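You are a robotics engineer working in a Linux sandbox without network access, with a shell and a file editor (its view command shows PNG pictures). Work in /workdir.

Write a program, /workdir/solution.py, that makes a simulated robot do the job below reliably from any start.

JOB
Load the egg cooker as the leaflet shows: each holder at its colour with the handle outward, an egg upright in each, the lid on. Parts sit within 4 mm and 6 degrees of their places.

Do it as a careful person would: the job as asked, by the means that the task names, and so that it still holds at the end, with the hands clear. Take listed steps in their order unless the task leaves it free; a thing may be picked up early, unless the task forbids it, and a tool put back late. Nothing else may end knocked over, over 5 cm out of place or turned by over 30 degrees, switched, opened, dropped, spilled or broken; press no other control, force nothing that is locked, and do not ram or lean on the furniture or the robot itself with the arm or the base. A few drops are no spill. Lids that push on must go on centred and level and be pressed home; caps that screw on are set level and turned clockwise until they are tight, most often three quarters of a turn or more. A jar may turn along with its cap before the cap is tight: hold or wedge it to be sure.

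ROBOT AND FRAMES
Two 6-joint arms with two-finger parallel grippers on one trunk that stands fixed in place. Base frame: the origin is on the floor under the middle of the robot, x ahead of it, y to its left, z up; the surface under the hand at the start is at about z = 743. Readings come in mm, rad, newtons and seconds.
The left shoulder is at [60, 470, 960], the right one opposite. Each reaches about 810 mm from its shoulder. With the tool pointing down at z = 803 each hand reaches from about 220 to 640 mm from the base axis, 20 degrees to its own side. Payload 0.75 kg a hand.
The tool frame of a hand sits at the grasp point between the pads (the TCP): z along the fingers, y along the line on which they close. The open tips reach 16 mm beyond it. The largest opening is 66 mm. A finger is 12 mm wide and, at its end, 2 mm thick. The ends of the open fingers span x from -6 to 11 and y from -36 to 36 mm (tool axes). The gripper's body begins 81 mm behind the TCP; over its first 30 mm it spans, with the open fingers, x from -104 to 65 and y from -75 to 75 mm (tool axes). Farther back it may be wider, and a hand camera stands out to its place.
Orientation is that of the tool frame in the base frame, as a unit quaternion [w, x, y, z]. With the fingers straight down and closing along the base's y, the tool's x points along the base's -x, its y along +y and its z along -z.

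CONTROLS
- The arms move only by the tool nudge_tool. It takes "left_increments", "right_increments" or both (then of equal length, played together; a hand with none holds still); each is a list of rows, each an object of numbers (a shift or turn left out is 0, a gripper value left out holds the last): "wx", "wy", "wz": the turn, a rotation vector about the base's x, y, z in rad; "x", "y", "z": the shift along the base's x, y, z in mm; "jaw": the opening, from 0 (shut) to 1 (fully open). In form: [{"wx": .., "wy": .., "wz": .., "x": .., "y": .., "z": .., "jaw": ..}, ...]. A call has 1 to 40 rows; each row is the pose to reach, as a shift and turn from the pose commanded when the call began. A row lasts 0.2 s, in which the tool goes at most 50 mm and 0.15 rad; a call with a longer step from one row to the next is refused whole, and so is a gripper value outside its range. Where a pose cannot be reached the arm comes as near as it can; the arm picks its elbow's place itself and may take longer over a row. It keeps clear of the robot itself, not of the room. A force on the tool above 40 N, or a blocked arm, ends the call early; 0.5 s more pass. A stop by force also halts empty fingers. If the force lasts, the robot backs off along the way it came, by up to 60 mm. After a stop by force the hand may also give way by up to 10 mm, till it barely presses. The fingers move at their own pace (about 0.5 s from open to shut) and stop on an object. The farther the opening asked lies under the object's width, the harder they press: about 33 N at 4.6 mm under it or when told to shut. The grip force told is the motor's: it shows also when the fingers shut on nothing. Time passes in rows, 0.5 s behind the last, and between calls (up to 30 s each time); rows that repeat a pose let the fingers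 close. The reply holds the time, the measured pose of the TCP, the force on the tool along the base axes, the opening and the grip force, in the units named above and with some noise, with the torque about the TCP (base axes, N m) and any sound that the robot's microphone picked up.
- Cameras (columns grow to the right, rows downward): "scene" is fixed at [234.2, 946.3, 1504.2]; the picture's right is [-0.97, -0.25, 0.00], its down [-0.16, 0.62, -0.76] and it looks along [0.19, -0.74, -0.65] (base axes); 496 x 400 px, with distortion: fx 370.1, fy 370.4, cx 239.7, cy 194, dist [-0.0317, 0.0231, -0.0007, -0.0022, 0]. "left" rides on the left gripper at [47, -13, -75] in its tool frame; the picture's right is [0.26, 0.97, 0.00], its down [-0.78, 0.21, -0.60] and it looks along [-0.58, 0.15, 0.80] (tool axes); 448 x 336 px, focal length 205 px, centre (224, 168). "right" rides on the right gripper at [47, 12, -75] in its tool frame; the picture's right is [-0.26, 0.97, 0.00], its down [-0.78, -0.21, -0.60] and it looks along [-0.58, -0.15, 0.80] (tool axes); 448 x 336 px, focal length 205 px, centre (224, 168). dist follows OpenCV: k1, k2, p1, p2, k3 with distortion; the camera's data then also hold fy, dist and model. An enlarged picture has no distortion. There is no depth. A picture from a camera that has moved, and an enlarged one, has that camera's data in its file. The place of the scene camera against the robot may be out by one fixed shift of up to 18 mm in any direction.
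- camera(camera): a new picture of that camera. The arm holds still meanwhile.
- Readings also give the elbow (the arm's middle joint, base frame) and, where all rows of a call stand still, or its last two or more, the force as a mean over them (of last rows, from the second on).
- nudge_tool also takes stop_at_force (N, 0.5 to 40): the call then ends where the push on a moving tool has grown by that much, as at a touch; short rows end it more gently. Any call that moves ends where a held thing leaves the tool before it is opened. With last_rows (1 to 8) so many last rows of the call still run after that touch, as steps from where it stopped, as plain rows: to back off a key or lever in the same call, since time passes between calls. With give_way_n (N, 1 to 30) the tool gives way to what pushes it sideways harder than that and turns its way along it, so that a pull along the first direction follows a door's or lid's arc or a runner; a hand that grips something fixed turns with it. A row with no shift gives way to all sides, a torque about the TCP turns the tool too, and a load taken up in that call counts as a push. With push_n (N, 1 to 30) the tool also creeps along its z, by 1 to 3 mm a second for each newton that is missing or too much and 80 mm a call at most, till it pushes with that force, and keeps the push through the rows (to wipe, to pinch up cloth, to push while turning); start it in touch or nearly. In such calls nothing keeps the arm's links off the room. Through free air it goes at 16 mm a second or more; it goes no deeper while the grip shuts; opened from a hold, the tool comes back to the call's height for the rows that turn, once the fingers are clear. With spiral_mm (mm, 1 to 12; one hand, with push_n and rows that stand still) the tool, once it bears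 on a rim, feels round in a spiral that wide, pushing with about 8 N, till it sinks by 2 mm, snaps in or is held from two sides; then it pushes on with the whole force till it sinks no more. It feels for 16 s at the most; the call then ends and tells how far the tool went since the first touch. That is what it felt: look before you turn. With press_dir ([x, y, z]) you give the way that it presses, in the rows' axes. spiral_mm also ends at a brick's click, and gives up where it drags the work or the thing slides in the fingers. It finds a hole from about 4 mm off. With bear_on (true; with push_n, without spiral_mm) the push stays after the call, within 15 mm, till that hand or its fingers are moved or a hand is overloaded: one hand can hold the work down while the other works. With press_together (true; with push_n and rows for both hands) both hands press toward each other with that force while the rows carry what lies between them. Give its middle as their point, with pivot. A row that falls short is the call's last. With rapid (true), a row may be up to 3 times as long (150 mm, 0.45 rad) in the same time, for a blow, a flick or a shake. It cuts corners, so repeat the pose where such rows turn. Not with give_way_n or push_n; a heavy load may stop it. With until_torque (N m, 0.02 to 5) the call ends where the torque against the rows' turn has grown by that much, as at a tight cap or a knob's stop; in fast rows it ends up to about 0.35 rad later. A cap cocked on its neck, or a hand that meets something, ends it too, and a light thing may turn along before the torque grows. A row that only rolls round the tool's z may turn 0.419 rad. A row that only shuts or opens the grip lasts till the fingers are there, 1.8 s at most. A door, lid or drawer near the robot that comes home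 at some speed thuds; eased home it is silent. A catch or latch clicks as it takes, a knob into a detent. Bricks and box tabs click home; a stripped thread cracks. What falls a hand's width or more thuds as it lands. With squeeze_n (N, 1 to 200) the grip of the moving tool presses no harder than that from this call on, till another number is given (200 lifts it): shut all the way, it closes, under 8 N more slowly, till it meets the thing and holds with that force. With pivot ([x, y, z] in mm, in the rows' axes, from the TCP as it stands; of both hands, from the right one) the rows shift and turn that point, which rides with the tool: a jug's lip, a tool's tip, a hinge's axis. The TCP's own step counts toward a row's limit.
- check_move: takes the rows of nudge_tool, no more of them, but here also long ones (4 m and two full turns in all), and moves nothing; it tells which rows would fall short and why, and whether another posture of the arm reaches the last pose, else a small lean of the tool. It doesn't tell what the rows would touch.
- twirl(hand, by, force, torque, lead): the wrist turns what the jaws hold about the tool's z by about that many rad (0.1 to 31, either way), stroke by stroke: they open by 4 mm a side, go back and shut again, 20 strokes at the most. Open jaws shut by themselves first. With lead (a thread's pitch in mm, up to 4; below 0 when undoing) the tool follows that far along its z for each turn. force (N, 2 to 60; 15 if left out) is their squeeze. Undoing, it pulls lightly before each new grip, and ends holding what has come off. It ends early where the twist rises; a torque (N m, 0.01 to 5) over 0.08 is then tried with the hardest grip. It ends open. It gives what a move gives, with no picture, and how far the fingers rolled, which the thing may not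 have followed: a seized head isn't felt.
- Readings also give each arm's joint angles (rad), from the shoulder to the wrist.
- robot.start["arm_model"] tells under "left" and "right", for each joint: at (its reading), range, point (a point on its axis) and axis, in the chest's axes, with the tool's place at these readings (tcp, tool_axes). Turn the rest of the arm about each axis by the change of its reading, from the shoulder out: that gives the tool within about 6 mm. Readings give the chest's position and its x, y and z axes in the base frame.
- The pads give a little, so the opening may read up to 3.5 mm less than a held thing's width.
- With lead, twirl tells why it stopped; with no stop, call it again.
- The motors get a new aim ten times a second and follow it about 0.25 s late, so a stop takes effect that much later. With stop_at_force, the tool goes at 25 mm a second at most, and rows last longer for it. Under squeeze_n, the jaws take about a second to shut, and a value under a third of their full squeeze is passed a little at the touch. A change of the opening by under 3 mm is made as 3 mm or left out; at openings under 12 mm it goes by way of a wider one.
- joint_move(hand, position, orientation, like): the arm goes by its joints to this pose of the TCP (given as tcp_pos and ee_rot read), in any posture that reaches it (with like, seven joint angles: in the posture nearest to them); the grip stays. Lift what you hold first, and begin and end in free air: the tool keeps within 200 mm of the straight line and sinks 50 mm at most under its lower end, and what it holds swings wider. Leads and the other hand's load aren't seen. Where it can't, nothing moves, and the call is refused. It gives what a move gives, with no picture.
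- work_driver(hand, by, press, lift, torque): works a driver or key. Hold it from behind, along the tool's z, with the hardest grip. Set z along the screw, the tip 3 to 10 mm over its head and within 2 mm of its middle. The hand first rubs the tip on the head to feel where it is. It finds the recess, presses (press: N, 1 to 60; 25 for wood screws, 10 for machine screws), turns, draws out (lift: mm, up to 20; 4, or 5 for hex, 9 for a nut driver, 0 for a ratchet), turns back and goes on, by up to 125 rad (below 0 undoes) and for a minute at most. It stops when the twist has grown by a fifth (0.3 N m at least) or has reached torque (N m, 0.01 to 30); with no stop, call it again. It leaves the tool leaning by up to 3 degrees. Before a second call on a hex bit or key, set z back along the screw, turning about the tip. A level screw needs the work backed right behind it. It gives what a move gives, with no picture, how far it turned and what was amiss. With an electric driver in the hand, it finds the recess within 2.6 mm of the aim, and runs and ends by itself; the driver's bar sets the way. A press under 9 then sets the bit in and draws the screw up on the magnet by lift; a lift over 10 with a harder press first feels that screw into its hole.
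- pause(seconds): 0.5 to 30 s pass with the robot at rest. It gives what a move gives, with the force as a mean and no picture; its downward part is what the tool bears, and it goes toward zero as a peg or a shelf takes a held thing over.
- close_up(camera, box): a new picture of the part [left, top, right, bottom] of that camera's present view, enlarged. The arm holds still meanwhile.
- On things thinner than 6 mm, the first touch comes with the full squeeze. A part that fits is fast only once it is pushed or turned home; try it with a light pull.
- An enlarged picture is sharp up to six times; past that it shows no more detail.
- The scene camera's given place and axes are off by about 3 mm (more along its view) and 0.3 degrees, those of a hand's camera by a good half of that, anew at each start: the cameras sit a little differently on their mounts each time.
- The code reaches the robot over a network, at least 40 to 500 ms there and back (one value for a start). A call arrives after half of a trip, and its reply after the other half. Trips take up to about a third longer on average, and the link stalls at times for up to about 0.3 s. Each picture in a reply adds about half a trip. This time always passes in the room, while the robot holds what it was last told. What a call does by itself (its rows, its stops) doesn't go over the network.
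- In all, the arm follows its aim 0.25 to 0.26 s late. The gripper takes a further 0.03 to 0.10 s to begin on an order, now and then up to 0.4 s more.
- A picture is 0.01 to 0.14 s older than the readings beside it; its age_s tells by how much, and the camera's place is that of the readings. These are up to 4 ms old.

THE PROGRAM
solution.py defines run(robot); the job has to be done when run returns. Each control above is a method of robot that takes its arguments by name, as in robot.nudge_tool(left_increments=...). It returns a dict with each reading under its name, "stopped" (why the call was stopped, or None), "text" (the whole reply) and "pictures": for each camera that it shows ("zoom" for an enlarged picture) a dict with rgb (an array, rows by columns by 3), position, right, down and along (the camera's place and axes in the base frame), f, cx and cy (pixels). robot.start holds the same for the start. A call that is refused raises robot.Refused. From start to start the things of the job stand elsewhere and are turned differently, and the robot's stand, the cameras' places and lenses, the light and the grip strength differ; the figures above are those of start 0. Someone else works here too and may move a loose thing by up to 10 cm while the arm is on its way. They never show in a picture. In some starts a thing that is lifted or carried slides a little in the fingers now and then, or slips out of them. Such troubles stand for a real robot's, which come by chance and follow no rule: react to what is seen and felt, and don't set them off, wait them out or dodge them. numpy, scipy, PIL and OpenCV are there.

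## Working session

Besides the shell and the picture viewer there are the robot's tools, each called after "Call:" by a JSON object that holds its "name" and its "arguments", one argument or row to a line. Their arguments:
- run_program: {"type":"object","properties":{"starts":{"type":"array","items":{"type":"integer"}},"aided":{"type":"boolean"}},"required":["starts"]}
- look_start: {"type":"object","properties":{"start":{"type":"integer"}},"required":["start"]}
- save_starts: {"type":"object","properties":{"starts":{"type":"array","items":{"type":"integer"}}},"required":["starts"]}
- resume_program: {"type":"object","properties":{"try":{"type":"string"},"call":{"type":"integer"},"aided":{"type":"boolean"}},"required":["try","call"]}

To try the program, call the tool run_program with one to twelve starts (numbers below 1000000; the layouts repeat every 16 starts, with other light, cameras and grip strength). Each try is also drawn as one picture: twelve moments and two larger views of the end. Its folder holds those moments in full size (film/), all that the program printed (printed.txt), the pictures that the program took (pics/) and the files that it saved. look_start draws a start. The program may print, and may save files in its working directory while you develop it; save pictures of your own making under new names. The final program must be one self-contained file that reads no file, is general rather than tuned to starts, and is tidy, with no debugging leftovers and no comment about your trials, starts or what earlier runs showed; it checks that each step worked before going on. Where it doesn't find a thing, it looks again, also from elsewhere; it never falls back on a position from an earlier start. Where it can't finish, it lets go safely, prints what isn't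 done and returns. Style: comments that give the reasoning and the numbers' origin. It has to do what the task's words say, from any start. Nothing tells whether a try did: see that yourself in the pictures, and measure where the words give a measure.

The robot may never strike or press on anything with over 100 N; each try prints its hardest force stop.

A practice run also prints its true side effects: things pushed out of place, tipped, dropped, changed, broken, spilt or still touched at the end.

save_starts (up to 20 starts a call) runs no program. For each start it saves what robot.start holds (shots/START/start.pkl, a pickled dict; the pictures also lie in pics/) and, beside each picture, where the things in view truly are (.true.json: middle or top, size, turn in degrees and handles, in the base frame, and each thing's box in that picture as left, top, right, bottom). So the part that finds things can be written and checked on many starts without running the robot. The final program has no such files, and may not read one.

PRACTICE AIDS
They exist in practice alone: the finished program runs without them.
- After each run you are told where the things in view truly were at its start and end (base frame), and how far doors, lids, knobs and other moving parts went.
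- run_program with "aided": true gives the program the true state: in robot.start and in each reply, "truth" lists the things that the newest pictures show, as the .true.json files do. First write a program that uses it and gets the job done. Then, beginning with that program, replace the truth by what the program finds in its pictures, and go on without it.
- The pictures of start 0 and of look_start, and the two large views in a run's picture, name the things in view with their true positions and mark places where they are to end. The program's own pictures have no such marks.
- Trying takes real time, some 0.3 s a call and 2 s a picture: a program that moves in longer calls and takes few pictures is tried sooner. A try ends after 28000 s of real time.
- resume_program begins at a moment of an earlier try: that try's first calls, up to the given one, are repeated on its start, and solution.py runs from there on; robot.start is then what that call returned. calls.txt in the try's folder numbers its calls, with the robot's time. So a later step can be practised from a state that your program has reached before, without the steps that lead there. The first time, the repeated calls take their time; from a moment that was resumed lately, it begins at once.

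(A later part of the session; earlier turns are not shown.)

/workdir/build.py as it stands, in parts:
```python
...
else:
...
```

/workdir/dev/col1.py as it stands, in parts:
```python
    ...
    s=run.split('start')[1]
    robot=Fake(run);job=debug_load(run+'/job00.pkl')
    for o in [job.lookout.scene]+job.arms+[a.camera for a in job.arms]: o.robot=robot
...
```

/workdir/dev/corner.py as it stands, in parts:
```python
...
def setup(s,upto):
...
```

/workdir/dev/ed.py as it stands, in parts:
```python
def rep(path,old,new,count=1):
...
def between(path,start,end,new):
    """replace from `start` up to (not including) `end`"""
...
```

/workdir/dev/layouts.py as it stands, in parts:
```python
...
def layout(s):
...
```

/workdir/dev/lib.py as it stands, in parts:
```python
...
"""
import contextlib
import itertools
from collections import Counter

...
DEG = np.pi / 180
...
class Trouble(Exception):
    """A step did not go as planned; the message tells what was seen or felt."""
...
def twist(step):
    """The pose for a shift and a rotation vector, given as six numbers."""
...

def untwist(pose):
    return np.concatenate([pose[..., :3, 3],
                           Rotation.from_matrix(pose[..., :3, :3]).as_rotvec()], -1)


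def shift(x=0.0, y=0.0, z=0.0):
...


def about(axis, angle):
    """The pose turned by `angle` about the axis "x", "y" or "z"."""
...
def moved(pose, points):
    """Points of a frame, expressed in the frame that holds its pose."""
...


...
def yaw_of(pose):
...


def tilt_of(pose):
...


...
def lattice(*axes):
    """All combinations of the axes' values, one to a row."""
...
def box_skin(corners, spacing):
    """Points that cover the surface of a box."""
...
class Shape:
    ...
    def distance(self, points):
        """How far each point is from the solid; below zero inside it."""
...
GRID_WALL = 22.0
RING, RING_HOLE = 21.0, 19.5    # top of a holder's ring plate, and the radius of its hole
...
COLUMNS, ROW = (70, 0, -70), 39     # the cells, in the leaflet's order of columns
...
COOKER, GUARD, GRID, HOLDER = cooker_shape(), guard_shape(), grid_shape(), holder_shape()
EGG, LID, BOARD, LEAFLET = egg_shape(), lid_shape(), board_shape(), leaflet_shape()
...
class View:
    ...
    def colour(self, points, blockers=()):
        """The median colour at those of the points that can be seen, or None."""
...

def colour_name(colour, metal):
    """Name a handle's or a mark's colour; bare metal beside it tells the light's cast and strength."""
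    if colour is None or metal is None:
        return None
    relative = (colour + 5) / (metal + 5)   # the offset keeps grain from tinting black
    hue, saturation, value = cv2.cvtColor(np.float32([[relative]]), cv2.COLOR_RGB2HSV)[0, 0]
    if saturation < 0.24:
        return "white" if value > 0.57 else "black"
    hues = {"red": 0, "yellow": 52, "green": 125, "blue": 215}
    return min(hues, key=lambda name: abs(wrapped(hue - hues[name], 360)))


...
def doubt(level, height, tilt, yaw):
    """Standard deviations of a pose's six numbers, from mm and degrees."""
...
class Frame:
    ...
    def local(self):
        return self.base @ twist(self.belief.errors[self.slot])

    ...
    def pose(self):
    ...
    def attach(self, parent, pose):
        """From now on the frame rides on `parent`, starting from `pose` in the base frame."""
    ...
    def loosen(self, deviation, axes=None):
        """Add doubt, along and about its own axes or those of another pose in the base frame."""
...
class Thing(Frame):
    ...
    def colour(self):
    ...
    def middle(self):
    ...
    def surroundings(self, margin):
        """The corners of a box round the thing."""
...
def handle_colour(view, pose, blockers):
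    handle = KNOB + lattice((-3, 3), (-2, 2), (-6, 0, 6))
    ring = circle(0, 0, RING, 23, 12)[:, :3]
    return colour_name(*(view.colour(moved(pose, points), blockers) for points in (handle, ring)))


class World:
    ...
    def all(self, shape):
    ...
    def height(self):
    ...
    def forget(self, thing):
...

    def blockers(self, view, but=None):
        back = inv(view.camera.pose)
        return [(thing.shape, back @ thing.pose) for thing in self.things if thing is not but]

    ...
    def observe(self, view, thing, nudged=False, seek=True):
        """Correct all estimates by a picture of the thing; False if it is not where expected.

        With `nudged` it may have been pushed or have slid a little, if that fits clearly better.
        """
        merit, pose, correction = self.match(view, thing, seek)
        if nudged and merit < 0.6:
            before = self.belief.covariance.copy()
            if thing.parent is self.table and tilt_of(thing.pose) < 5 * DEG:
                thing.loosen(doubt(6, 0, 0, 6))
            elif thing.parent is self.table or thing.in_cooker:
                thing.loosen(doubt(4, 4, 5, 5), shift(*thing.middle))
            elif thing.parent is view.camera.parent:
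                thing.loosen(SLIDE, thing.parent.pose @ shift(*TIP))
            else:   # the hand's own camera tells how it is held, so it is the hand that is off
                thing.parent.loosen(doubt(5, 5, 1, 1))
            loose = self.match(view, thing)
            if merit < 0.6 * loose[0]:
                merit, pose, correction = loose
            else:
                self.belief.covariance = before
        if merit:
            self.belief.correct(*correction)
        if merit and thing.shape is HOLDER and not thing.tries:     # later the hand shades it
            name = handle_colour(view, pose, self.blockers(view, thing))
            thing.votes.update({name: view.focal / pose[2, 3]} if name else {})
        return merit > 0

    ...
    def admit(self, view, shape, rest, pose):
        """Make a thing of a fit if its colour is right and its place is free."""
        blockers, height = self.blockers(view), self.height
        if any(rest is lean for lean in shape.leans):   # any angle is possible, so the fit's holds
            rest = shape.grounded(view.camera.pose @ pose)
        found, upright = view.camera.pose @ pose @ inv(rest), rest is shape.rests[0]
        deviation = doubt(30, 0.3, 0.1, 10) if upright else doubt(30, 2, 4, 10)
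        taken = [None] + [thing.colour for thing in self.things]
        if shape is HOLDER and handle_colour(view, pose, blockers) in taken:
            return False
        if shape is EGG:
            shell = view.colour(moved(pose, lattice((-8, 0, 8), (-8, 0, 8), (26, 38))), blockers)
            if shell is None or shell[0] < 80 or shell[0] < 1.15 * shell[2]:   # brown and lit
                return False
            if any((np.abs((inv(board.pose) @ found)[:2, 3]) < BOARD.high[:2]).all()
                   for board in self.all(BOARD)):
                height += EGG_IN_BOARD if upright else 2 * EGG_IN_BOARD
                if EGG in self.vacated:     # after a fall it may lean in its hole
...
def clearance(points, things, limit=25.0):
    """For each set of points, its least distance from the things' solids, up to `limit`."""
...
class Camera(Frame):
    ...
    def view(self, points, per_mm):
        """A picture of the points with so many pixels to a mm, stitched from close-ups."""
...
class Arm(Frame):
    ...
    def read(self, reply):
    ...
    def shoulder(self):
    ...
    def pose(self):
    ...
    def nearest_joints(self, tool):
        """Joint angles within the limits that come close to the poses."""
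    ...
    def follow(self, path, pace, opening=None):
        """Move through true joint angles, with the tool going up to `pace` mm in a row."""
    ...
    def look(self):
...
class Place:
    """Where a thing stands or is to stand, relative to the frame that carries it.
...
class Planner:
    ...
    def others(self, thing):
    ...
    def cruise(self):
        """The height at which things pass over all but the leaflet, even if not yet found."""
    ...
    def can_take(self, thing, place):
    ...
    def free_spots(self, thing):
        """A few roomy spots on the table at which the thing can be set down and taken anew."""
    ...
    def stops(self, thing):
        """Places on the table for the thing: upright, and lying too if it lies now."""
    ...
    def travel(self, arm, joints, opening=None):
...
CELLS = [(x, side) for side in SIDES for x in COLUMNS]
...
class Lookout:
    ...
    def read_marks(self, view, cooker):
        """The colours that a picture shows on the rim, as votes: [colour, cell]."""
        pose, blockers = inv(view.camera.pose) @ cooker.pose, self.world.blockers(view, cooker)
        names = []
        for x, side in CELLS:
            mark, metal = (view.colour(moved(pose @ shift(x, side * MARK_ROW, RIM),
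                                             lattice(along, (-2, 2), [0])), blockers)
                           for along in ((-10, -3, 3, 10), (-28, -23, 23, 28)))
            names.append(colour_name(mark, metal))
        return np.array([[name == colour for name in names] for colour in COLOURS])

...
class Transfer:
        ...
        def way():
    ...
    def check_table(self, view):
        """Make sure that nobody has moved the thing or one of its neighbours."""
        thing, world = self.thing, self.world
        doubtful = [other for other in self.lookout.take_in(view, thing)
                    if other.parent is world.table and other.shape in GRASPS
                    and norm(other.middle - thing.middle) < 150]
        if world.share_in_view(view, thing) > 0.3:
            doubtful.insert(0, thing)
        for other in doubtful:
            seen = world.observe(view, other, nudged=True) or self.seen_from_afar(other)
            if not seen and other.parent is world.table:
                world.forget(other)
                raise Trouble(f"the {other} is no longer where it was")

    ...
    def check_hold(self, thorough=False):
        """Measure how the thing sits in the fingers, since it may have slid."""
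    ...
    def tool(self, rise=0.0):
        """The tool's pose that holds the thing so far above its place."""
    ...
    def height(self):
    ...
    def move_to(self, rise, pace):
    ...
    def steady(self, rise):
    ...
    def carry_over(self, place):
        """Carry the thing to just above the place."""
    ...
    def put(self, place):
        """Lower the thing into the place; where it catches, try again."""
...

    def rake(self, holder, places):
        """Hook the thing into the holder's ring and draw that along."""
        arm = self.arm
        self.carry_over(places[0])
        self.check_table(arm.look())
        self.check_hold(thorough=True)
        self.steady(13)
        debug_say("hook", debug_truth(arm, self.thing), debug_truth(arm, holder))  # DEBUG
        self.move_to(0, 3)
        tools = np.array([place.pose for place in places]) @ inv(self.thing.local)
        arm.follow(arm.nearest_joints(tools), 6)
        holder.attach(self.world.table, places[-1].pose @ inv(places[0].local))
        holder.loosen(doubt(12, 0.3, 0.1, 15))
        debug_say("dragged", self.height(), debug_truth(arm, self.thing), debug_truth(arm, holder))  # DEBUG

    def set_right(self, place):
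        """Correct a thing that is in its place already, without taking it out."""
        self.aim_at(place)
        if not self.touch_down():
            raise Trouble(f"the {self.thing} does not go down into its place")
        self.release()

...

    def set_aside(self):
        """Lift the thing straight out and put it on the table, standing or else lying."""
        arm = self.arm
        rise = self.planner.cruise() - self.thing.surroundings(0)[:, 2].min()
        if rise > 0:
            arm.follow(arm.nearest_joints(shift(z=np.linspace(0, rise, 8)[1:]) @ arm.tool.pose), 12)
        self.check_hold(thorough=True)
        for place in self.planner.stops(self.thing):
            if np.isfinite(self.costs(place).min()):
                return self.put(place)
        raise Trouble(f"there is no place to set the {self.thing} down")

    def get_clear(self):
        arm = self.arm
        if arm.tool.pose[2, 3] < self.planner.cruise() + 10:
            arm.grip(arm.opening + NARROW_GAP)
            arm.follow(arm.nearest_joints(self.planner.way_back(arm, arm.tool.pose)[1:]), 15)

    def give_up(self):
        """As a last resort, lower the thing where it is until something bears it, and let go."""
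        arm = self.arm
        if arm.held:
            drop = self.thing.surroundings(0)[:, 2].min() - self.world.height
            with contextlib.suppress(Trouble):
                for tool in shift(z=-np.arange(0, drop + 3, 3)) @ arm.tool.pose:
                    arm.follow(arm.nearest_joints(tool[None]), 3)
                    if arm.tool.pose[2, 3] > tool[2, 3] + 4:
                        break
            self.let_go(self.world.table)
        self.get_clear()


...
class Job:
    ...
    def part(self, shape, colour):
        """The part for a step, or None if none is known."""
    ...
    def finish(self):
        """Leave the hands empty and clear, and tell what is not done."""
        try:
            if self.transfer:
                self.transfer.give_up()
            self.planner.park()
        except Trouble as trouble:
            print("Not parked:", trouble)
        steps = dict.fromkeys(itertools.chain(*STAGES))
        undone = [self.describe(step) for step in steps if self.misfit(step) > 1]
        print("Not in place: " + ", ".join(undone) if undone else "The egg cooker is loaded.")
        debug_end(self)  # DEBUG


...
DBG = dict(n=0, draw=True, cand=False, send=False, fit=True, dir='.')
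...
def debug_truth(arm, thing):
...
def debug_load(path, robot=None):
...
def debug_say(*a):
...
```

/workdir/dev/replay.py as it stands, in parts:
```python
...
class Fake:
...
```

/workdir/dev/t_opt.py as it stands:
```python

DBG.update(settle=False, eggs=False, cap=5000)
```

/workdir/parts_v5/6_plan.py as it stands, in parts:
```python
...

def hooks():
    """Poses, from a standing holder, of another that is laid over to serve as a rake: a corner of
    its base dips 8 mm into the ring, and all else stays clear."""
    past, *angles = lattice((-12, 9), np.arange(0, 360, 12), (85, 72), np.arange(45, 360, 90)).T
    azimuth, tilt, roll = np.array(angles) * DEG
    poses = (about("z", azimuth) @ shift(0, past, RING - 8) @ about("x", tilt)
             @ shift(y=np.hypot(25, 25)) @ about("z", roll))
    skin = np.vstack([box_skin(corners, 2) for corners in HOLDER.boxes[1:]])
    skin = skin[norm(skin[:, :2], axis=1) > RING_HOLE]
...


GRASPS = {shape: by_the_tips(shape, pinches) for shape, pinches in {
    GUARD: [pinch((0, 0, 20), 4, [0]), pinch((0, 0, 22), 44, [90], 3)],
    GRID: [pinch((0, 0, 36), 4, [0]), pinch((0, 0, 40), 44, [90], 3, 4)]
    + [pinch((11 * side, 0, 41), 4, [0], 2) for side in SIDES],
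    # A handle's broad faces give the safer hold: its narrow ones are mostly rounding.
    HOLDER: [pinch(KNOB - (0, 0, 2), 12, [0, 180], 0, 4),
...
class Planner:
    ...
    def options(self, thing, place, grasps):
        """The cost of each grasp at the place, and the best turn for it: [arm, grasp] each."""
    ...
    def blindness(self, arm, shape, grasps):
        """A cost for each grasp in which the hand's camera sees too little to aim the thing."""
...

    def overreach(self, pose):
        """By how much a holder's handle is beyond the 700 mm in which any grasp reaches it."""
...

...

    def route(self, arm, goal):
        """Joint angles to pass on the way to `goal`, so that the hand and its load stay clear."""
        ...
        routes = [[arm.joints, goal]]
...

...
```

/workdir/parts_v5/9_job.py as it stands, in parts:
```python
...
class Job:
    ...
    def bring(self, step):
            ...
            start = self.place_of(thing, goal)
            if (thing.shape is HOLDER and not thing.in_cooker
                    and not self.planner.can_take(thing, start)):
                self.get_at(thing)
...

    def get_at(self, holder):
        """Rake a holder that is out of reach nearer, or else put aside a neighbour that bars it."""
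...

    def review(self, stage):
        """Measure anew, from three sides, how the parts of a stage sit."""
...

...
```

```bash
cd /workdir; export OMP_NUM_THREADS=1; cd dev; cat > col2.py <<'E'
from replay import *
import lib
DBG.update(draw=False,screen=True,fit=False); lib.debug_say=lib.debug_fit=lambda *a:None
got=[]
lib.colour_name=lambda c,m: got.append(np.nan if c is None or m is None else 100*((c+5)/(m+5)).max())
for run in sys.argv[1:]:
    robot=Fake(run);job=debug_load(run+'/job00.pkl')
    for o in [job.lookout.scene]+job.arms+[a.camera for a in job.arms]: o.robot=robot
    got.clear()
    for f in [f for f in robot.files if 'zoom' not in f][:10]:
        arm,v=look(job,f);job.world.observe(v,job.cooker);job.lookout.read_marks(v,job.cooker)
    G=np.array(got).reshape(-1,6)
    print(run[-12:],*[f"{n} {np.nanpercentile(G[:,CELLS.index(job.cells[n])],[0,25,50,75,100]).round()}" for n in ('black','white')],flush=True)
E
(python3 col2.py ../runs/034_start{15,7,23,500007} ../runs/033_start{17,18,3} > /tmp/a.txt 2>&1 &) ; python3 col2.py ../runs/033_start{11,20,22,24,28,29} 2>&1 | tail -n 30; sleep 8; cat /tmp/a.txt
```

```text
/033_start11 black [21. 24. 34. 42. 52.] white [104. 131. 138. 155. 175.]
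/033_start20 black [30. 31. 37. 41. 47.] white [100. 113. 124. 146. 193.]
/033_start22 black [27. 36. 40. 49. 53.] white [102. 106. 116. 127. 153.]
/033_start24 black [27. 28. 39. 51. 62.] white [100. 120. 123. 129. 158.]
/033_start28 black [24. 30. 41. 47. 53.] white [102. 114. 123. 137. 174.]
/033_start29 black [22. 26. 32. 42. 52.] white [106. 115. 123. 143. 157.]
/034_start15 black [22. 24. 25. 34. 40.] white [110. 110. 125. 128. 142.]
s/034_start7 black [21. 24. 30. 43. 53.] white [115. 123. 125. 149. 185.]
/034_start23 black [29. 33. 45. 52. 64.] white [103. 105. 108. 112. 120.]
_start500007 black [20. 31. 41. 48. 54.] white [ 92. 110. 113. 136. 204.]
/033_start17 black [25. 32. 39. 46. 50.] white [109. 114. 116. 142. 176.]
/033_start18 black [25. 27. 36. 44. 70.] white [105. 109. 114. 129. 143.]
s/033_start3 black [25. 33. 44. 54. 62.] white [107. 108. 126. 155. 164.]
```

```bash
cd /workdir; python3 - <<'E'
import sys; sys.path.insert(0,'dev')
from ed import *
rep('3_vision','''def colour_name(colour, metal):
    """Name a handle's or a mark's colour; bare metal beside it tells the light's cast and strength."""
''','''def colour_name(colour, metal, grey):
    """Name a handle's or a mark's colour.  Bare metal beside it tells the light's cast and
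    strength; `grey` is the brightness against that metal that parts black from white."""
''')
rep('3_vision','value > 0.57','value > grey')
rep('4_belief','''    return colour_name(*(view.colour(moved(pose, points), blockers) for points in (handle, ring)))
''','''    colours = (view.colour(moved(pose, points), blockers) for points in (handle, ring))
    return colour_name(*colours, 0.42)      # its upright faces get half the light of a level one
''')
rep('7_look','colour_name(mark, metal)','colour_name(mark, metal, 0.8)')
rep('4_belief','''    def blockers(self, view, but=None):''','''    def is_new_colour(self, name, but=None):
        return name and name not in [thing.colour for thing in self.things if thing is not but]

    def blockers(self, view, but=None):''')
rep('4_belief','''            thing.votes.update({name: view.focal / pose[2, 3]} if name else {})
''','''            if self.is_new_colour(name, thing):
                thing.votes[name] += view.focal / pose[2, 3]
''')
rep('4_belief','''        taken = [None] + [thing.colour for thing in self.things]
        if shape is HOLDER and handle_colour(view, pose, blockers) in taken:
''','''        if shape is HOLDER and not self.is_new_colour(handle_colour(view, pose, blockers)):
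''')
E
export OMP_NUM_THREADS=1; python3 build.py lib; cd dev; cat topple.py | head -50; cat layouts.py; cat > /tmp/moves.py <<'E'
import re,glob
E
grep -l "no longer" ../runs/0*/log.txt ../runs/0*/printed.txt 2>/dev/null | tr '\n' ' '
```

```text
from corner import *
kind=sys.argv[1];rng=np.random.default_rng(int(sys.argv[2]))
def case(seed):
    rng=np.random.default_rng(seed)
    s=int(rng.choice([0,1,2,3,5,6,9,10,11,12,14,15]));shape={'h':HOLDER,'e':EGG,'m':HOLDER}[kind]
    step=(shape,COLOURS[rng.integers(6)]);job=setup(s,step);th=job.part(*step);w=job.world
    home=th.pose[:3,3].copy() if rng.random()<.6 or kind=='m' else np.array([300,0,0.])
    while True:
        a=rng.uniform(0,7);r=rng.uniform(20,100);rest=shape.rests[0 if kind=='m' else rng.integers(1,len(shape.rests))]
        p=flat(home[0]+r*np.cos(a),home[1]+r*np.sin(a),w.height,yaw_of(th.pose)+rng.uniform(-.5,.5) if kind=='m' else rng.uniform(0,7))@rest
        c=clearance(moved(p,shape.skin)[None],job.planner.others(th))[0]
        if c>(8 if kind=='m' else 1): break
    th.attach(w.table,p)
    return s,job,step,th,c,[i for i,x in enumerate(shape.rests) if x is rest][0]
if __name__=='__main__':
  for seed in range(int(sys.argv[2]),int(sys.argv[3])):
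    s,job,step,th,c,k=case(seed);t=time.time()
    d=min(norm(th.middle-a.shoulder) for a in job.arms)
    print(seed,s,step[1],th.middle[:2].round(),'rest',k,'clear',round(c),'dist',round(d),bring(job,step,th),round(time.time()-t),flush=True)
import json,glob
def layout(s):
    seen=[]
    for f in sorted(glob.glob(f'/workdir/shots/{s}/pics/*.true.json')):
        for t in json.load(open(f))['things']:
            if not any(t['centre']==u['centre'] for u in seen): seen.append(t)
    return seen
if __name__=='__main__':
  for s in range(16):
    L=layout(s)
    print(s, '; '.join(f"{t['name'].replace(' egg holder','').split()[-1][:6]} {t['centre'][0]:.0f},{t['centre'][1]:.0f}/{t['yaw']:.0f}" for t in sorted(L,key=lambda t:t['name']) if t['name']!='brown egg'), '| eggs',[(round(t['centre'][0]),round(t['centre'][1])) for t in L if t['name']=='brown egg'])
../runs/022_start0/log.txt ../runs/029_start11/log.txt ../runs/029_start15/log.txt ../runs/029_start3/log.txt ../runs/029_start9/log.txt ../runs/033_start11/log.txt ../runs/033_start18/log.txt ../runs/033_start29/log.txt ../runs/033_start3/log.txt ../runs/034_start23/log.txt ../runs/016_start1/printed.txt ../runs/022_start0/printed.txt ../runs/029_start11/printed.txt ../runs/029_start15/printed.txt ../runs/029_start3/printed.txt ../runs/029_start9/printed.txt ../runs/033_start11/printed.txt ../runs/033_start18/printed.txt ../runs/033_start29/printed.txt ../runs/033_start3/printed.txt ../runs/034_start23/printed.txt 
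```

```bash
cd /workdir/dev; export OMP_NUM_THREADS=1; cat > mv1.py <<'E'
from corner import *
shape={'u':GUARD,'g':GRID,'l':LID}[sys.argv[1]]
for s in map(int,sys.argv[2:]):
    rng=np.random.default_rng(s);step=(shape,None);job=setup(s,step);th=job.part(*step);w=job.world
    if th is None: print(s,'none');continue
    home=th.pose.copy();out=[];k=0
    for _ in range(300):
        a=rng.uniform(0,7);r=rng.uniform(40,100)
        p=shift(r*np.cos(a),r*np.sin(a))@home@about('z',rng.uniform(-.1,.1))
        if clearance(moved(p,shape.skin)[None],job.planner.others(th))[0]<8: continue
        th.attach(w.table,p);k+=1
        if not job.planner.can_take(th,Place(shape,w.table,th.local)): out.append(round(min(norm(th.middle[:2]-a.shoulder[:2]) for a in job.arms)))
        if k==20: break
    print(s,home[:2,3].round(),round(yaw_of(home)/DEG),round(min(norm(home[:2,3]-a.shoulder[:2]) for a in job.arms)),len(out),sorted(out),flush=True)
E
(python3 mv1.py u $(seq 0 15) > /tmp/a.txt 2>&1; python3 mv1.py l $(seq 0 15) >> /tmp/a.txt 2>&1 ) & python3 mv1.py g $(seq 0 15); wait; cat /tmp/a.txt
```

```text
0 [564. 351.] 69 518 0 []
1 [568. 422.] 104 510 0 []
2 [782. 425.] -94 723 6 [767, 781, 782, 788, 799, 815]
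3 [552. 350.] -111 506 0 []
4 [691. 413.] -70 634 0 []
5 [784. 405.] 21 727 8 [745, 747, 778, 787, 788, 803, 819, 821]
6 [747. 425.] -158 688 3 [711, 770, 786]
7 [809. 417.] -91 751 6 [775, 782, 783, 818, 827, 840]
8 [718. 465.] -81 658 0 []
9 [521. 484.] 110 461 0 []
10 [749. 289.] 77 712 15 [762, 767, 769, 771, 772, 772, 776, 779, 781, 787, 790, 798, 800, 801, 804]
11 [729. 399.] -170 673 0 []
12 [745. 417.] -90 687 5 [769, 772, 775, 782, 785]
0 [271. 272.] 39 289 0 []
1 [301. 368.] 134 262 0 []
2 [362. 441.] 1 303 0 []
3 [311. 236.] -110 343 0 []
4 [458. 383.] 16 407 0 []
5 [394. 415.] 84 338 0 []
6 [458. 400.] -114 404 0 []
7 [427. 406.] 128 373 0 []
8 [408. 433.] 0 350 0 []
9 [308. 450.] -97 249 0 []
10 [505. 334.] 4 465 0 []
11 [405. 359.] -120 362 0 []
12 [525. 432.] 159 467 0 []
Traceback (most recent call last):
  File "/workdir/dev/mv1.py", line 4, in <module>
    rng=np.random.default_rng(s);step=(shape,None);job=setup(s,step);th=job.part(*step);w=job.world
                                                       ~~~~~^^^^^^^^
  File "/workdir/dev/corner.py", line 3, in setup
    job=make(s)
  File "/workdir/dev/sim.py", line 14, in make
    c=K[s]['cooker'];c=flat(*c[:2,3],z,yaw_of(c));l=K[s].get('leaflet',c@shift(80,200));l=flat(*l[:2,3],z,yaw_of(l))
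      ~~~~^^^^^^^^^^
KeyError: 'cooker'
0 [667. 592.] -176 619 0 []
1 [314. 619.] -9 294 0 []
2 [741. 623.] 7 698 4 [737, 753, 766, 768]
3 [593. 563.] 13 541 0 []
4 [454. 615.] 30 420 0 []
5 [676. 653.] -5 643 1 [737]
6 [408. 620.] 0 379 0 []
7 [571. 667.] 51 548 0 []
8 [517. 665.] -6 497 0 []
9 [443. 723.] 99 459 0 []
10 [711. 528.] 138 654 1 [739]
11 [608. 601.] -169 563 0 []
12 [551. 649.] -177 523 0 []
Traceback (most recent call last):
  File "/workdir/dev/mv1.py", line 4, in <module>
    rng=np.random.default_rng(s);step=(shape,None);job=setup(s,step);th=job.part(*step);w=job.world
                                                       ~~~~~^^^^^^^^
  File "/workdir/dev/corner.py", line 3, in setup
    job=make(s)
  File "/workdir/dev/sim.py", line 14, in make
    c=K[s]['cooker'];c=flat(*c[:2,3],z,yaw_of(c));l=K[s].get('leaflet',c@shift(80,200));l=flat(*l[:2,3],z,yaw_of(l))
      ~~~~^^^^^^^^^^
KeyError: 'cooker'Traceback (most recent call last):
  File "/workdir/dev/mv1.py", line 4, in <module>
    rng=np.random.default_rng(s);step=(shape,None);job=setup(s,step);th=job.part(*step);w=job.world
                                                       ~~~~~^^^^^^^^
  File "/workdir/dev/corner.py", line 3, in setup
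    job=make(s)
  File "/workdir/dev/sim.py", line 14, in make
    c=K[s]['cooker'];c=flat(*c[:2,3],z,yaw_of(c));l=K[s].get('leaflet',c@shift(80,200));l=flat(*l[:2,3],z,yaw_of(l))
      ~~~~^^^^^^^^^^
KeyError: 'cooker'
```

```bash
cd /workdir; grep -H "no longer" runs/0*/printed.txt | sed 's/runs.//; s/.printed.txt:Trouble://; s/ is no longer where it was//' | tr '\n' ';'; echo; for r in runs/029* runs/031* runs/033* runs/034*; do [ -f $r/log.txt ] && echo -n "$r: " && grep -h "forget" $r/log.txt | head -3 | cut -c1-34 | tr '\n' ';' && echo; done | grep forget | cut -c6-; cd dev; python3 -c "
from layouts import *
import numpy as np
for s in range(16):
    print(s,sorted(round(min(np.hypot(t['centre'][0]-60,t['centre'][1]-y) for y in (-470,470))) for t in layout(s) if t['name']=='brown egg')[-3:],end='; ')"
```

```text
016_start1/printed.txt:Trying again: the egg;016_start1/printed.txt:Trying again: the egg;016_start1/printed.txt:Trying again: the egg;016_start1/printed.txt:Trying again: the egg;016_start1/printed.txt:Trying again: the egg;022_start0/printed.txt:Trying again: the white holder;029_start11 the holder grid;029_start11 the egg;029_start11 the egg;029_start15 the egg;029_start3 the egg;029_start3 the egg;029_start3 the egg;029_start9 the element guard;033_start11 the holder grid;033_start18 the element guard;033_start29 the holder grid;033_start3 the lid;034_start23 the holder grid;
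029_start11: [258] forget holder grid [736.2 39;[1591] forget egg [305.3  -4.3 771;[2030] forget egg [301.7   1.  778;
029_start14: [1098] forget egg [318.7  -0.  778;[1542] forget egg [319.   -0.7 772;
029_start15: [1435] forget green holder [ 647.3;[3012] forget egg [ 274.7 -120.8  ;[3210] forget egg [ 274.9 -148.6  ;
029_start3: [1226] forget yellow holder [375.8;[2365] forget egg [320.5   1.9 739;[2920] forget egg [348.2  -0.6 739;
029_start5: [1885] forget egg [318.7  -1.  744;[2180] forget egg [290.   15.9 744;
029_start9: [171] forget element guard [278.9 ;
033_start11: [241] forget holder grid [735.9 39;
033_start18: [172] forget element guard [361.  ;[934] forget blue holder [274.1 -1;
033_start20: [2478] forget lid [446.6 614.5 783;
033_start24: [1680] forget egg [303.6   0.9 902;
033_start29: [328] forget holder grid [424.1 40;
033_start3: [2128] forget lid [595.  564.5 738;
034_start23: [252] forget holder grid [766.4 46;
0 [533, 676, 741]; 1 [631, 692, 697]; 2 [559, 731, 742]; 3 [601, 661, 666]; 4 [583, 629, 729]; 5 [592, 655, 658]; 6 [581, 645, 722]; 7 [608, 670, 748]; 8 [580, 614, 638]; 9 [581, 646, 742]; 10 [544, 583, 605]; 11 [610, 665, 675]; 12 [531, 546, 715]; 13 [552, 595, 615]; 14 [532, 589, 597]; 15 [482, 547, 668]; 
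```

```bash
cd /workdir; python3 - <<'E'
import sys; sys.path.insert(0,'dev')
from ed import *
between('6_plan','def hooks():','GRASPS = {shape','''def hooks(shape, opening):
    """Poses, from a standing shape, of a holder that is laid over to serve as a rake: a corner of
    its base dips 8 mm into the opening, and all else stays clear."""
    past, *angles = lattice((-12, 9), np.arange(0, 360, 12), (85, 72), np.arange(45, 360, 90)).T
    azimuth, tilt, roll = np.array(angles) * DEG
    poses = (shift(*opening) @ about("z", azimuth) @ shift(0, past, -8) @ about("x", tilt)
             @ shift(y=np.hypot(25, 25)) @ about("z", roll))
    skin = np.vstack([box_skin(corners, 2) for corners in shape.boxes])
    skin = skin[(norm((skin - opening)[:, :2], axis=1) > RING_HOLE) & (skin[:, 2] > opening[2] - 3)]
    return [pose for pose in poses if HOLDER.distance(moved(inv(pose), skin)).min() > 2.5]


OPENINGS = {HOLDER: lattice([0], [0], [RING]), GRID: lattice(COLUMNS, (-ROW, ROW), [GRID_WALL])}
''') if False else None
s=open('/workdir/parts/6_plan.py').read()
i=s.index('def hooks():');j=s.index('\nGRASPS = {shape')
s=s[:i]+'''def hooks(shape, opening):
    """Poses, from a standing shape, of a holder that is laid over to serve as a rake: a corner of
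    its base dips 8 mm into the opening, and all else stays clear."""
    past, *angles = lattice((-12, 9), np.arange(0, 360, 12), (85, 72), np.arange(45, 360, 90)).T
    azimuth, tilt, roll = np.array(angles) * DEG
    poses = (shift(*opening) @ about("z", azimuth) @ shift(0, past, -8) @ about("x", tilt)
             @ shift(y=np.hypot(25, 25)) @ about("z", roll))
    skin = np.vstack([box_skin(corners, 2) for corners in shape.boxes])
    skin = skin[(norm((skin - opening)[:, :2], axis=1) > RING_HOLE) & (skin[:, 2] > opening[2] - 3)]
    return [pose for pose in poses if HOLDER.distance(moved(inv(pose), skin)).min() > 2.5]


OPENINGS = {HOLDER: lattice([0], [0], [RING]), GRID: lattice(COLUMNS, (-ROW, ROW), [GRID_WALL])}'''+s[j:]
open('/workdir/parts/6_plan.py','w').write(s)
between('6_plan','    def overreach(self, pose):','    def route(self','''    def overreach(self, point):
        """By how much a point is beyond the 700 mm in which any grasp reaches it."""
        return min(norm(point - arm.shoulder) for arm in self.arms) - 700

    def drags(self, thing, rake):
        """Straight ways on which the rake draws a standing thing nearer: the rake's places along
        each, and its cost by [arm, grasp]."""
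        shape, others = thing.shape, [other for other in self.others(thing) if other is not rake]
        handle = shape.skin[shape.skin[:, 2] == shape.high[2]].mean(0)
        opening = min(OPENINGS[shape], key=lambda place: self.overreach(moved(thing.pose, place)))
        for hook in hooks(shape, opening) if tilt_of(thing.pose) < 5 * DEG else ():
            first = Place(HOLDER, thing, hook, 8)
            hooking = self.options(rake, first, GRASPS[HOLDER])[0]
            for heading in about("z", np.arange(0, 360, 15) * DEG)[:, :3, 0]:
                places, costs, left = [first], hooking, self.overreach(moved(thing.pose, handle))
                while costs.min() < np.inf and left > 0:
                    drag = shift(*30 * len(places) * heading)
                    before, left = left, self.overreach(moved(thing.pose @ drag, handle))
                    pair = moved(thing.pose @ drag, np.vstack([shape.skin, moved(hook, HOLDER.skin)]))
                    if left >= before or clearance(pair, others) < 10:
                        break
                    places = places + [Place(HOLDER, thing, drag @ hook, 8)]
                    costs = np.maximum(costs, self.options(rake, places[-1], GRASPS[HOLDER])[0])
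                    yield places, costs + max(left, 0) / 5

    def raking(self, thing):
        """How to get at a thing that no hand can take: a holder to serve as a rake, the arm, the
        grasp and the rake's places.  With no places that holder is just to be put out of the way."""
        grasps, least, plan = GRASPS[HOLDER], np.inf, None
        blind = [self.blindness(arm, HOLDER, grasps) for arm in self.arms]
        for rake in self.world.all(HOLDER):
            if rake is thing or rake.in_cooker:
                continue
            taking = self.options(rake, Place(HOLDER, rake.parent, rake.local), grasps)[0] + blind
            apart = norm(rake.middle - thing.middle)
            for places, costs in [*self.drags(thing, rake), ([], apart if apart < 170 else np.inf)]:
                costs = costs + taking
                if costs.min() < least:
                    arm, index = np.unravel_index(costs.argmin(), costs.shape)
                    least, plan = costs.min(), (rake, self.arms[arm], grasps[index], places)
            debug_say("raking", rake, least)  # DEBUG
        if not plan:
            raise Trouble(f"no hand can get at the {thing}")
        return plan

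''')
between('8_transfer','    def rake(self, holder, places):','    def set_right','''    def rake(self, catch, places):
        """Hook the thing into another one and draw that along."""
        arm = self.arm
        self.carry_over(places[0])
        self.check_table(arm.look())
        self.check_hold(thorough=True)
        self.steady(13)
        debug_say("hook", debug_truth(arm, self.thing), debug_truth(arm, catch))  # DEBUG
        self.move_to(0, 3)
        tools = np.array([place.pose for place in places]) @ inv(self.thing.local)
        arm.follow(arm.nearest_joints(tools), 6)
        catch.attach(self.world.table, places[-1].pose @ inv(places[0].local))
        catch.loosen(doubt(12, 0.3, 0.1, 15))
        debug_say("dragged", self.height(), debug_truth(arm, self.thing), debug_truth(arm, catch))  # DEBUG

''')
rep('9_job','''            if (thing.shape is HOLDER and not thing.in_cooker
''','''            if (thing.shape in OPENINGS and not thing.in_cooker
''')
s=open('/workdir/parts/9_job.py').read()
i=s.index('    def get_at(');j=s.index('    def review(')
b=s[i:j].replace('holder','thing')
open('/workdir/parts/9_job.py','w').write(s[:i]+b+s[j:])
E
export OMP_NUM_THREADS=1; python3 build.py lib; cd dev; cat > rake3.py <<'E'
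from corner import *
for s in map(int,sys.argv[1:]):
    rng=np.random.default_rng(s);step=(GRID,None);job=setup(s,step);th=job.part(*step);w=job.world
    home=th.pose.copy();k=0
    for _ in range(300):
        a=rng.uniform(0,7);r=rng.uniform(40,100)
        p=shift(r*np.cos(a),r*np.sin(a))@home@about('z',rng.uniform(-.1,.1))
        if clearance(moved(p,GRID.skin)[None],job.planner.others(th))[0]<8: continue
        th.attach(w.table,p)
        if job.planner.can_take(th,Place(GRID,w.table,th.local)): continue
        k+=1;t=time.time();d=round(min(norm(th.middle[:2]-a.shoulder[:2]) for a in job.arms))
        try:
            rake,arm,g,places=job.planner.raking(th)
            if places: th.attach(w.table,places[-1].pose@inv(places[0].local))
            print(s,d,rake,rake.middle[:2].round(),arm.side,len(places),job.planner.can_take(th,Place(GRID,w.table,th.local)),round(time.time()-t),flush=True)
        except Trouble as e: print(s,d,e,round(time.time()-t),[round(norm(h.middle[:2]-job.arms[0].shoulder[:2])) for h in w.all(HOLDER)],flush=True)
        if k==2: break
E
(timeout 560 python3 rake3.py 2 5 6 > /tmp/a.txt 2>&1 ) & timeout 560 python3 rake3.py 7 10 12; wait; cat /tmp/a.txt
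```

```text
2 799 yellow holder [397.   9.] left 5 True 283
```

```bash
cd /workdir; python3 - <<'E'
import sys; sys.path.insert(0,'dev')
from ed import *
between('6_plan','    def drags(self, thing, rake):','    def route(self','''    def drags(self, thing, rake, hook, costs):
        """Straight ways on which a hooked rake draws the thing nearer: the rake's places along
        each, and its cost by [arm, grasp], given the `costs` of hooking."""
        shape, others = thing.shape, [other for other in self.others(thing) if other is not rake]
        handle = shape.skin[shape.skin[:, 2] == shape.high[2]].mean(0)
        both = np.vstack([shape.skin, moved(hook, HOLDER.skin)])
        for heading in about("z", np.arange(0, 360, 15) * DEG)[:, :3, 0]:
            steps, worst = shift(*np.outer(heading, np.arange(0, 181, 30))), costs
            places = [Place(HOLDER, thing, step @ hook, 8) for step in steps]
            left = [max(self.overreach(point), 0) for point in moved(thing.pose @ steps, handle)]
            for k in range(1, len(steps)):
                if (left[k] >= left[k - 1] or worst.min() == np.inf
                        or clearance(moved(thing.pose @ steps[k], both), others) < 10):
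                    break
                worst = np.maximum(worst, self.options(rake, places[k], GRASPS[HOLDER])[0])
                yield places[:k + 1], worst + left[k] / 5

    def raking(self, thing):
        """How to get at a thing that no hand can take: a holder to serve as a rake, the arm, the
        grasp and the rake's places.  With no places that holder is just put out of the way."""
        grasps, least, plan = GRASPS[HOLDER], np.inf, None
        blind = [self.blindness(arm, HOLDER, grasps) for arm in self.arms]
        opening = min(OPENINGS[thing.shape], key=lambda at: self.overreach(moved(thing.pose, at)))
        usable = hooks(thing.shape, opening) if tilt_of(thing.pose) < 5 * DEG else []
        for rake in self.world.all(HOLDER):
            if rake is thing or rake.in_cooker:
                continue
            taking = self.options(rake, Place(HOLDER, rake.parent, rake.local), grasps)[0] + blind
            apart = norm(rake.middle - thing.middle)
            for hook in usable + [None]:
                ways = [([], apart)] if apart < 170 else []
                if hook is not None:
                    costs = self.options(rake, Place(HOLDER, thing, hook, 8), grasps)[0]
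                    promising = (costs + taking).min() < least - 1
                    ways = self.drags(thing, rake, hook, costs) if promising else []
                for places, costs in ways:
                    costs = costs + taking
                    if costs.min() < least:
                        arm, index = np.unravel_index(costs.argmin(), costs.shape)
                        least, plan = costs.min(), (rake, self.arms[arm], grasps[index], places)
            debug_say("raking", rake, least)  # DEBUG
        if not plan:
            raise Trouble(f"no hand can get at the {thing}")
        return plan

''')
E
export OMP_NUM_THREADS=1; python3 build.py lib; cd dev;(timeout 560 python3 rake3.py 2 5 6 > /tmp/a.txt 2>&1 ) & timeout 560 python3 rake3.py 7 10 12; wait; cat /tmp/a.txt
```

```text
7 840 yellow holder [459. -51.] left 7 True 75
7 783 yellow holder [459. -51.] left 7 True 152
10 771 yellow holder [408. -34.] left 3 True 45
10 800 yellow holder [408. -34.] left 3 True 24
2 799 yellow holder [397.   9.] left 7 True 62
2 788 yellow holder [397.   9.] left 7 True 111
5 803 black holder [350.  42.] left 7 True 196
```

```bash
cd /workdir; python3 - <<'E'
import sys; sys.path.insert(0,'dev')
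from ed import *
rep('6_plan','worst + left[k] / 5','worst + left[k] / 5 + k / 2')
rep('6_plan','< least - 1','< least - 3')
E
export OMP_NUM_THREADS=1; python3 build.py lib; cd dev; sed -i 's/^for s in map/lib.debug_say=print\nfor s in map/; s/k==2/k==1/' rake3.py; (timeout 570 python3 rake3.py 6 > /tmp/a.txt 2>&1 ) & timeout 570 python3 -m cProfile -s cumtime rake3.py 12 | head -32 | cut -c1-130; wait; cat /tmp/a.txt
```

```text
raking red holder inf
raking yellow holder 190.20115004932418
raking green holder 190.20115004932418
raking blue holder 190.20115004932418
raking white holder 190.20115004932418
raking black holder 190.20115004932418
12 775 yellow holder [315. 135.] left 7 True 499
         524080336 function calls (517816382 primitive calls) in 499.991 seconds

   Ordered by: cumulative time

   ncalls  tottime  percall  cumtime  percall filename:lineno(function)
    513/1    0.005    0.000  499.992  499.992 {built-in method builtins.exec}
        1    0.001    0.001  499.992  499.992 rake3.py:1(<module>)
        1    0.078    0.078  498.548  498.548 lib.py:1468(raking)
    11584    0.208    0.000  481.120    0.042 lib.py:1358(options)
    23168    4.195    0.000  480.794    0.021 lib.py:1325(access)
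    10385    0.379    0.000  466.085    0.045 lib.py:1451(drags)
   130808    5.687    0.000  419.540    0.003 lib.py:1046(room)
   276086   33.664    0.000  296.743    0.001 lib.py:902(clearance)
12510026/6299171   12.253    0.000  207.366    0.000 lib.py:632(pose)
 12544119   22.629    0.000  195.703    0.000 lib.py:628(local)
 12544119   97.992    0.000  173.074    0.000 lib.py:28(twist)
  1003317    1.017    0.000   47.598    0.000 lib.py:674(middle)
 13907923   17.913    0.000   44.753    0.000 _shape_base_impl.py:1211(tile)
   130816    3.718    0.000   42.911    0.000 lib.py:371(hand_skin)
   294109   21.193    0.000   41.404    0.000 lib.py:206(distance)
  6514700   31.117    0.000   39.997    0.000 lib.py:64(moved)
 27851285   36.599    0.000   36.599    0.000 {method 'reduce' of 'numpy.ufunc' objects}
    21818    0.473    0.000   32.712    0.001 lib.py:1300(cruise)
   130818    5.073    0.000   31.873    0.000 lib.py:352(finger_sections)
   130844    3.987    0.000   31.315    0.000 lib.py:1006(forward)
raking red holder inf
raking yellow holder 197.5301065807699
raking green holder 197.5301065807699
raking blue holder 197.5301065807699
raking white holder 197.5301065807699
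raking black holder 197.5301065807699
6 786 yellow holder [364.  39.] left 7 True 341
```

```bash
cd /workdir; python3 - <<'E'
import sys; sys.path.insert(0,'dev')
from ed import *
rep('6_plan','shape.high[2]].mean(0)','shape.high[2]].mean(0, keepdims=True)')
rep('1_geometry','import contextlib\n','import contextlib\nimport functools\n')
rep('1_geometry','''def untwist(pose):''','''cached_twist = functools.lru_cache(256)(twist)


def untwist(pose):''')
rep('4_belief','self.base @ twist(self.belief.errors[self.slot])','self.base @ cached_twist(tuple(self.belief.errors[self.slot]))')
between('8_transfer','    def set_aside(self):','    def get_clear','''    def set_aside(self):
        """Lift the thing straight out and put it on the table: standing, lying or as it hangs."""
        arm, thing = self.arm, self.thing
        rise = self.planner.cruise() - thing.surroundings(0)[:, 2].min()
        if rise > 0:
            arm.follow(arm.nearest_joints(shift(z=np.linspace(0, rise, 8)[1:]) @ arm.tool.pose), 12)
        if self.check_hold(thorough=True):
            for place in sorted(self.planner.stops(thing), key=lambda stop: tilt_of(stop.pose) > 1):
                if np.isfinite(self.costs(place).min()):
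                    return self.put(place)
        for spot in self.planner.free_spots(thing)[:1]:
            above = shift(*(spot - thing.middle)[:2]) @ arm.tool.pose
            self.planner.travel(arm, arm.nearest_joints(above))
            self.lay_down()
            return self.world.forget(thing)
        raise Trouble(f"there is no place to set the {thing} down")

''')
rep('8_transfer','def give_up(self):','def lay_down(self):')
rep('9_job','transfer.give_up()','transfer.lay_down()')
E
export OMP_NUM_THREADS=1; python3 build.py lib; cd dev; sed -i 's/^lib.debug_say=print//; s/k==1/k==3/' rake3.py; (timeout 560 python3 rake3.py 2 5 6 > /tmp/a.txt 2>&1 ) & timeout 560 python3 rake3.py 7 10 12; wait; cat /tmp/a.txt; head -c 900 rake1.py
```

```text
7 840 yellow holder [459. -51.] left 7 True 16
7 783 yellow holder [459. -51.] left 5 True 15
7 818 yellow holder [459. -51.] left 6 True 8
10 771 yellow holder [408. -34.] left 3 True 30
10 800 yellow holder [408. -34.] left 3 True 16
10 801 yellow holder [408. -34.] left 3 True 28
12 775 yellow holder [315. 135.] left 5 True 16
12 772 yellow holder [315. 135.] left 4 True 9
12 782 yellow holder [315. 135.] left 5 True 9
2 799 yellow holder [397.   9.] left 5 True 9
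2 788 yellow holder [397.   9.] left 5 True 15
2 767 yellow holder [397.   9.] left 4 True 9
5 803 yellow holder [385. -75.] left 6 True 18
5 788 yellow holder [385. -75.] left 5 True 18
5 745 yellow holder [385. -75.] left 4 True 18
6 786 yellow holder [364.  39.] left 5 True 19
6 770 yellow holder [364.  39.] left 4 True 19
6 711 yellow holder [364.  39.] left 3 True 20
from l7 import *
lib.debug_say=lambda *a:print('    ',*a)
for s in (7,23,500007):
  job=setup(s,(HOLDER,'white'));th=job.part(HOLDER,'white');pl=job.planner
  for k in range(3):
    t=time.time()
    start=Place(HOLDER,th.parent,th.local);c=pl.options(th,start,pl.grasps_for(th,[start]))[0].min(1);print(s,'take',c,pl.overreach(th.pose))
    if c.min()<15: print(bring(job,(HOLDER,'white')));break
    rake,arm,g,places=pl.raking(th);h=inv(th.pose)@places[0].pose
    print('  ',round(time.time()-t),'s',rake,arm.side,'w',g['width'],'lean',np.arcsin(g['pose'][2,0])/DEG//1,'hook',round(np.arctan2(h[0,2],-h[1,2])/DEG),round(np.arcsin(h[2,2])/DEG),'drag',places[-1].pose[:2,3]-places[0].pose[:2,3],'j',np.round(arm.inverse(places[0].pose@g['pose']),2).tolist())
    th.attach(th.parent,places[-1].pose@inv(h))
    for p in pl.stops(rake):
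        if np.isfinite(pl.access(arm,rake,p,g['pose'][None],np
```

```bash
cd /workdir; python3 build.py dev/t_opt.py; df -h . | tail -1
```

```text
2321 lines
/dev/vda        252G  7.2G   75G   9% /
```

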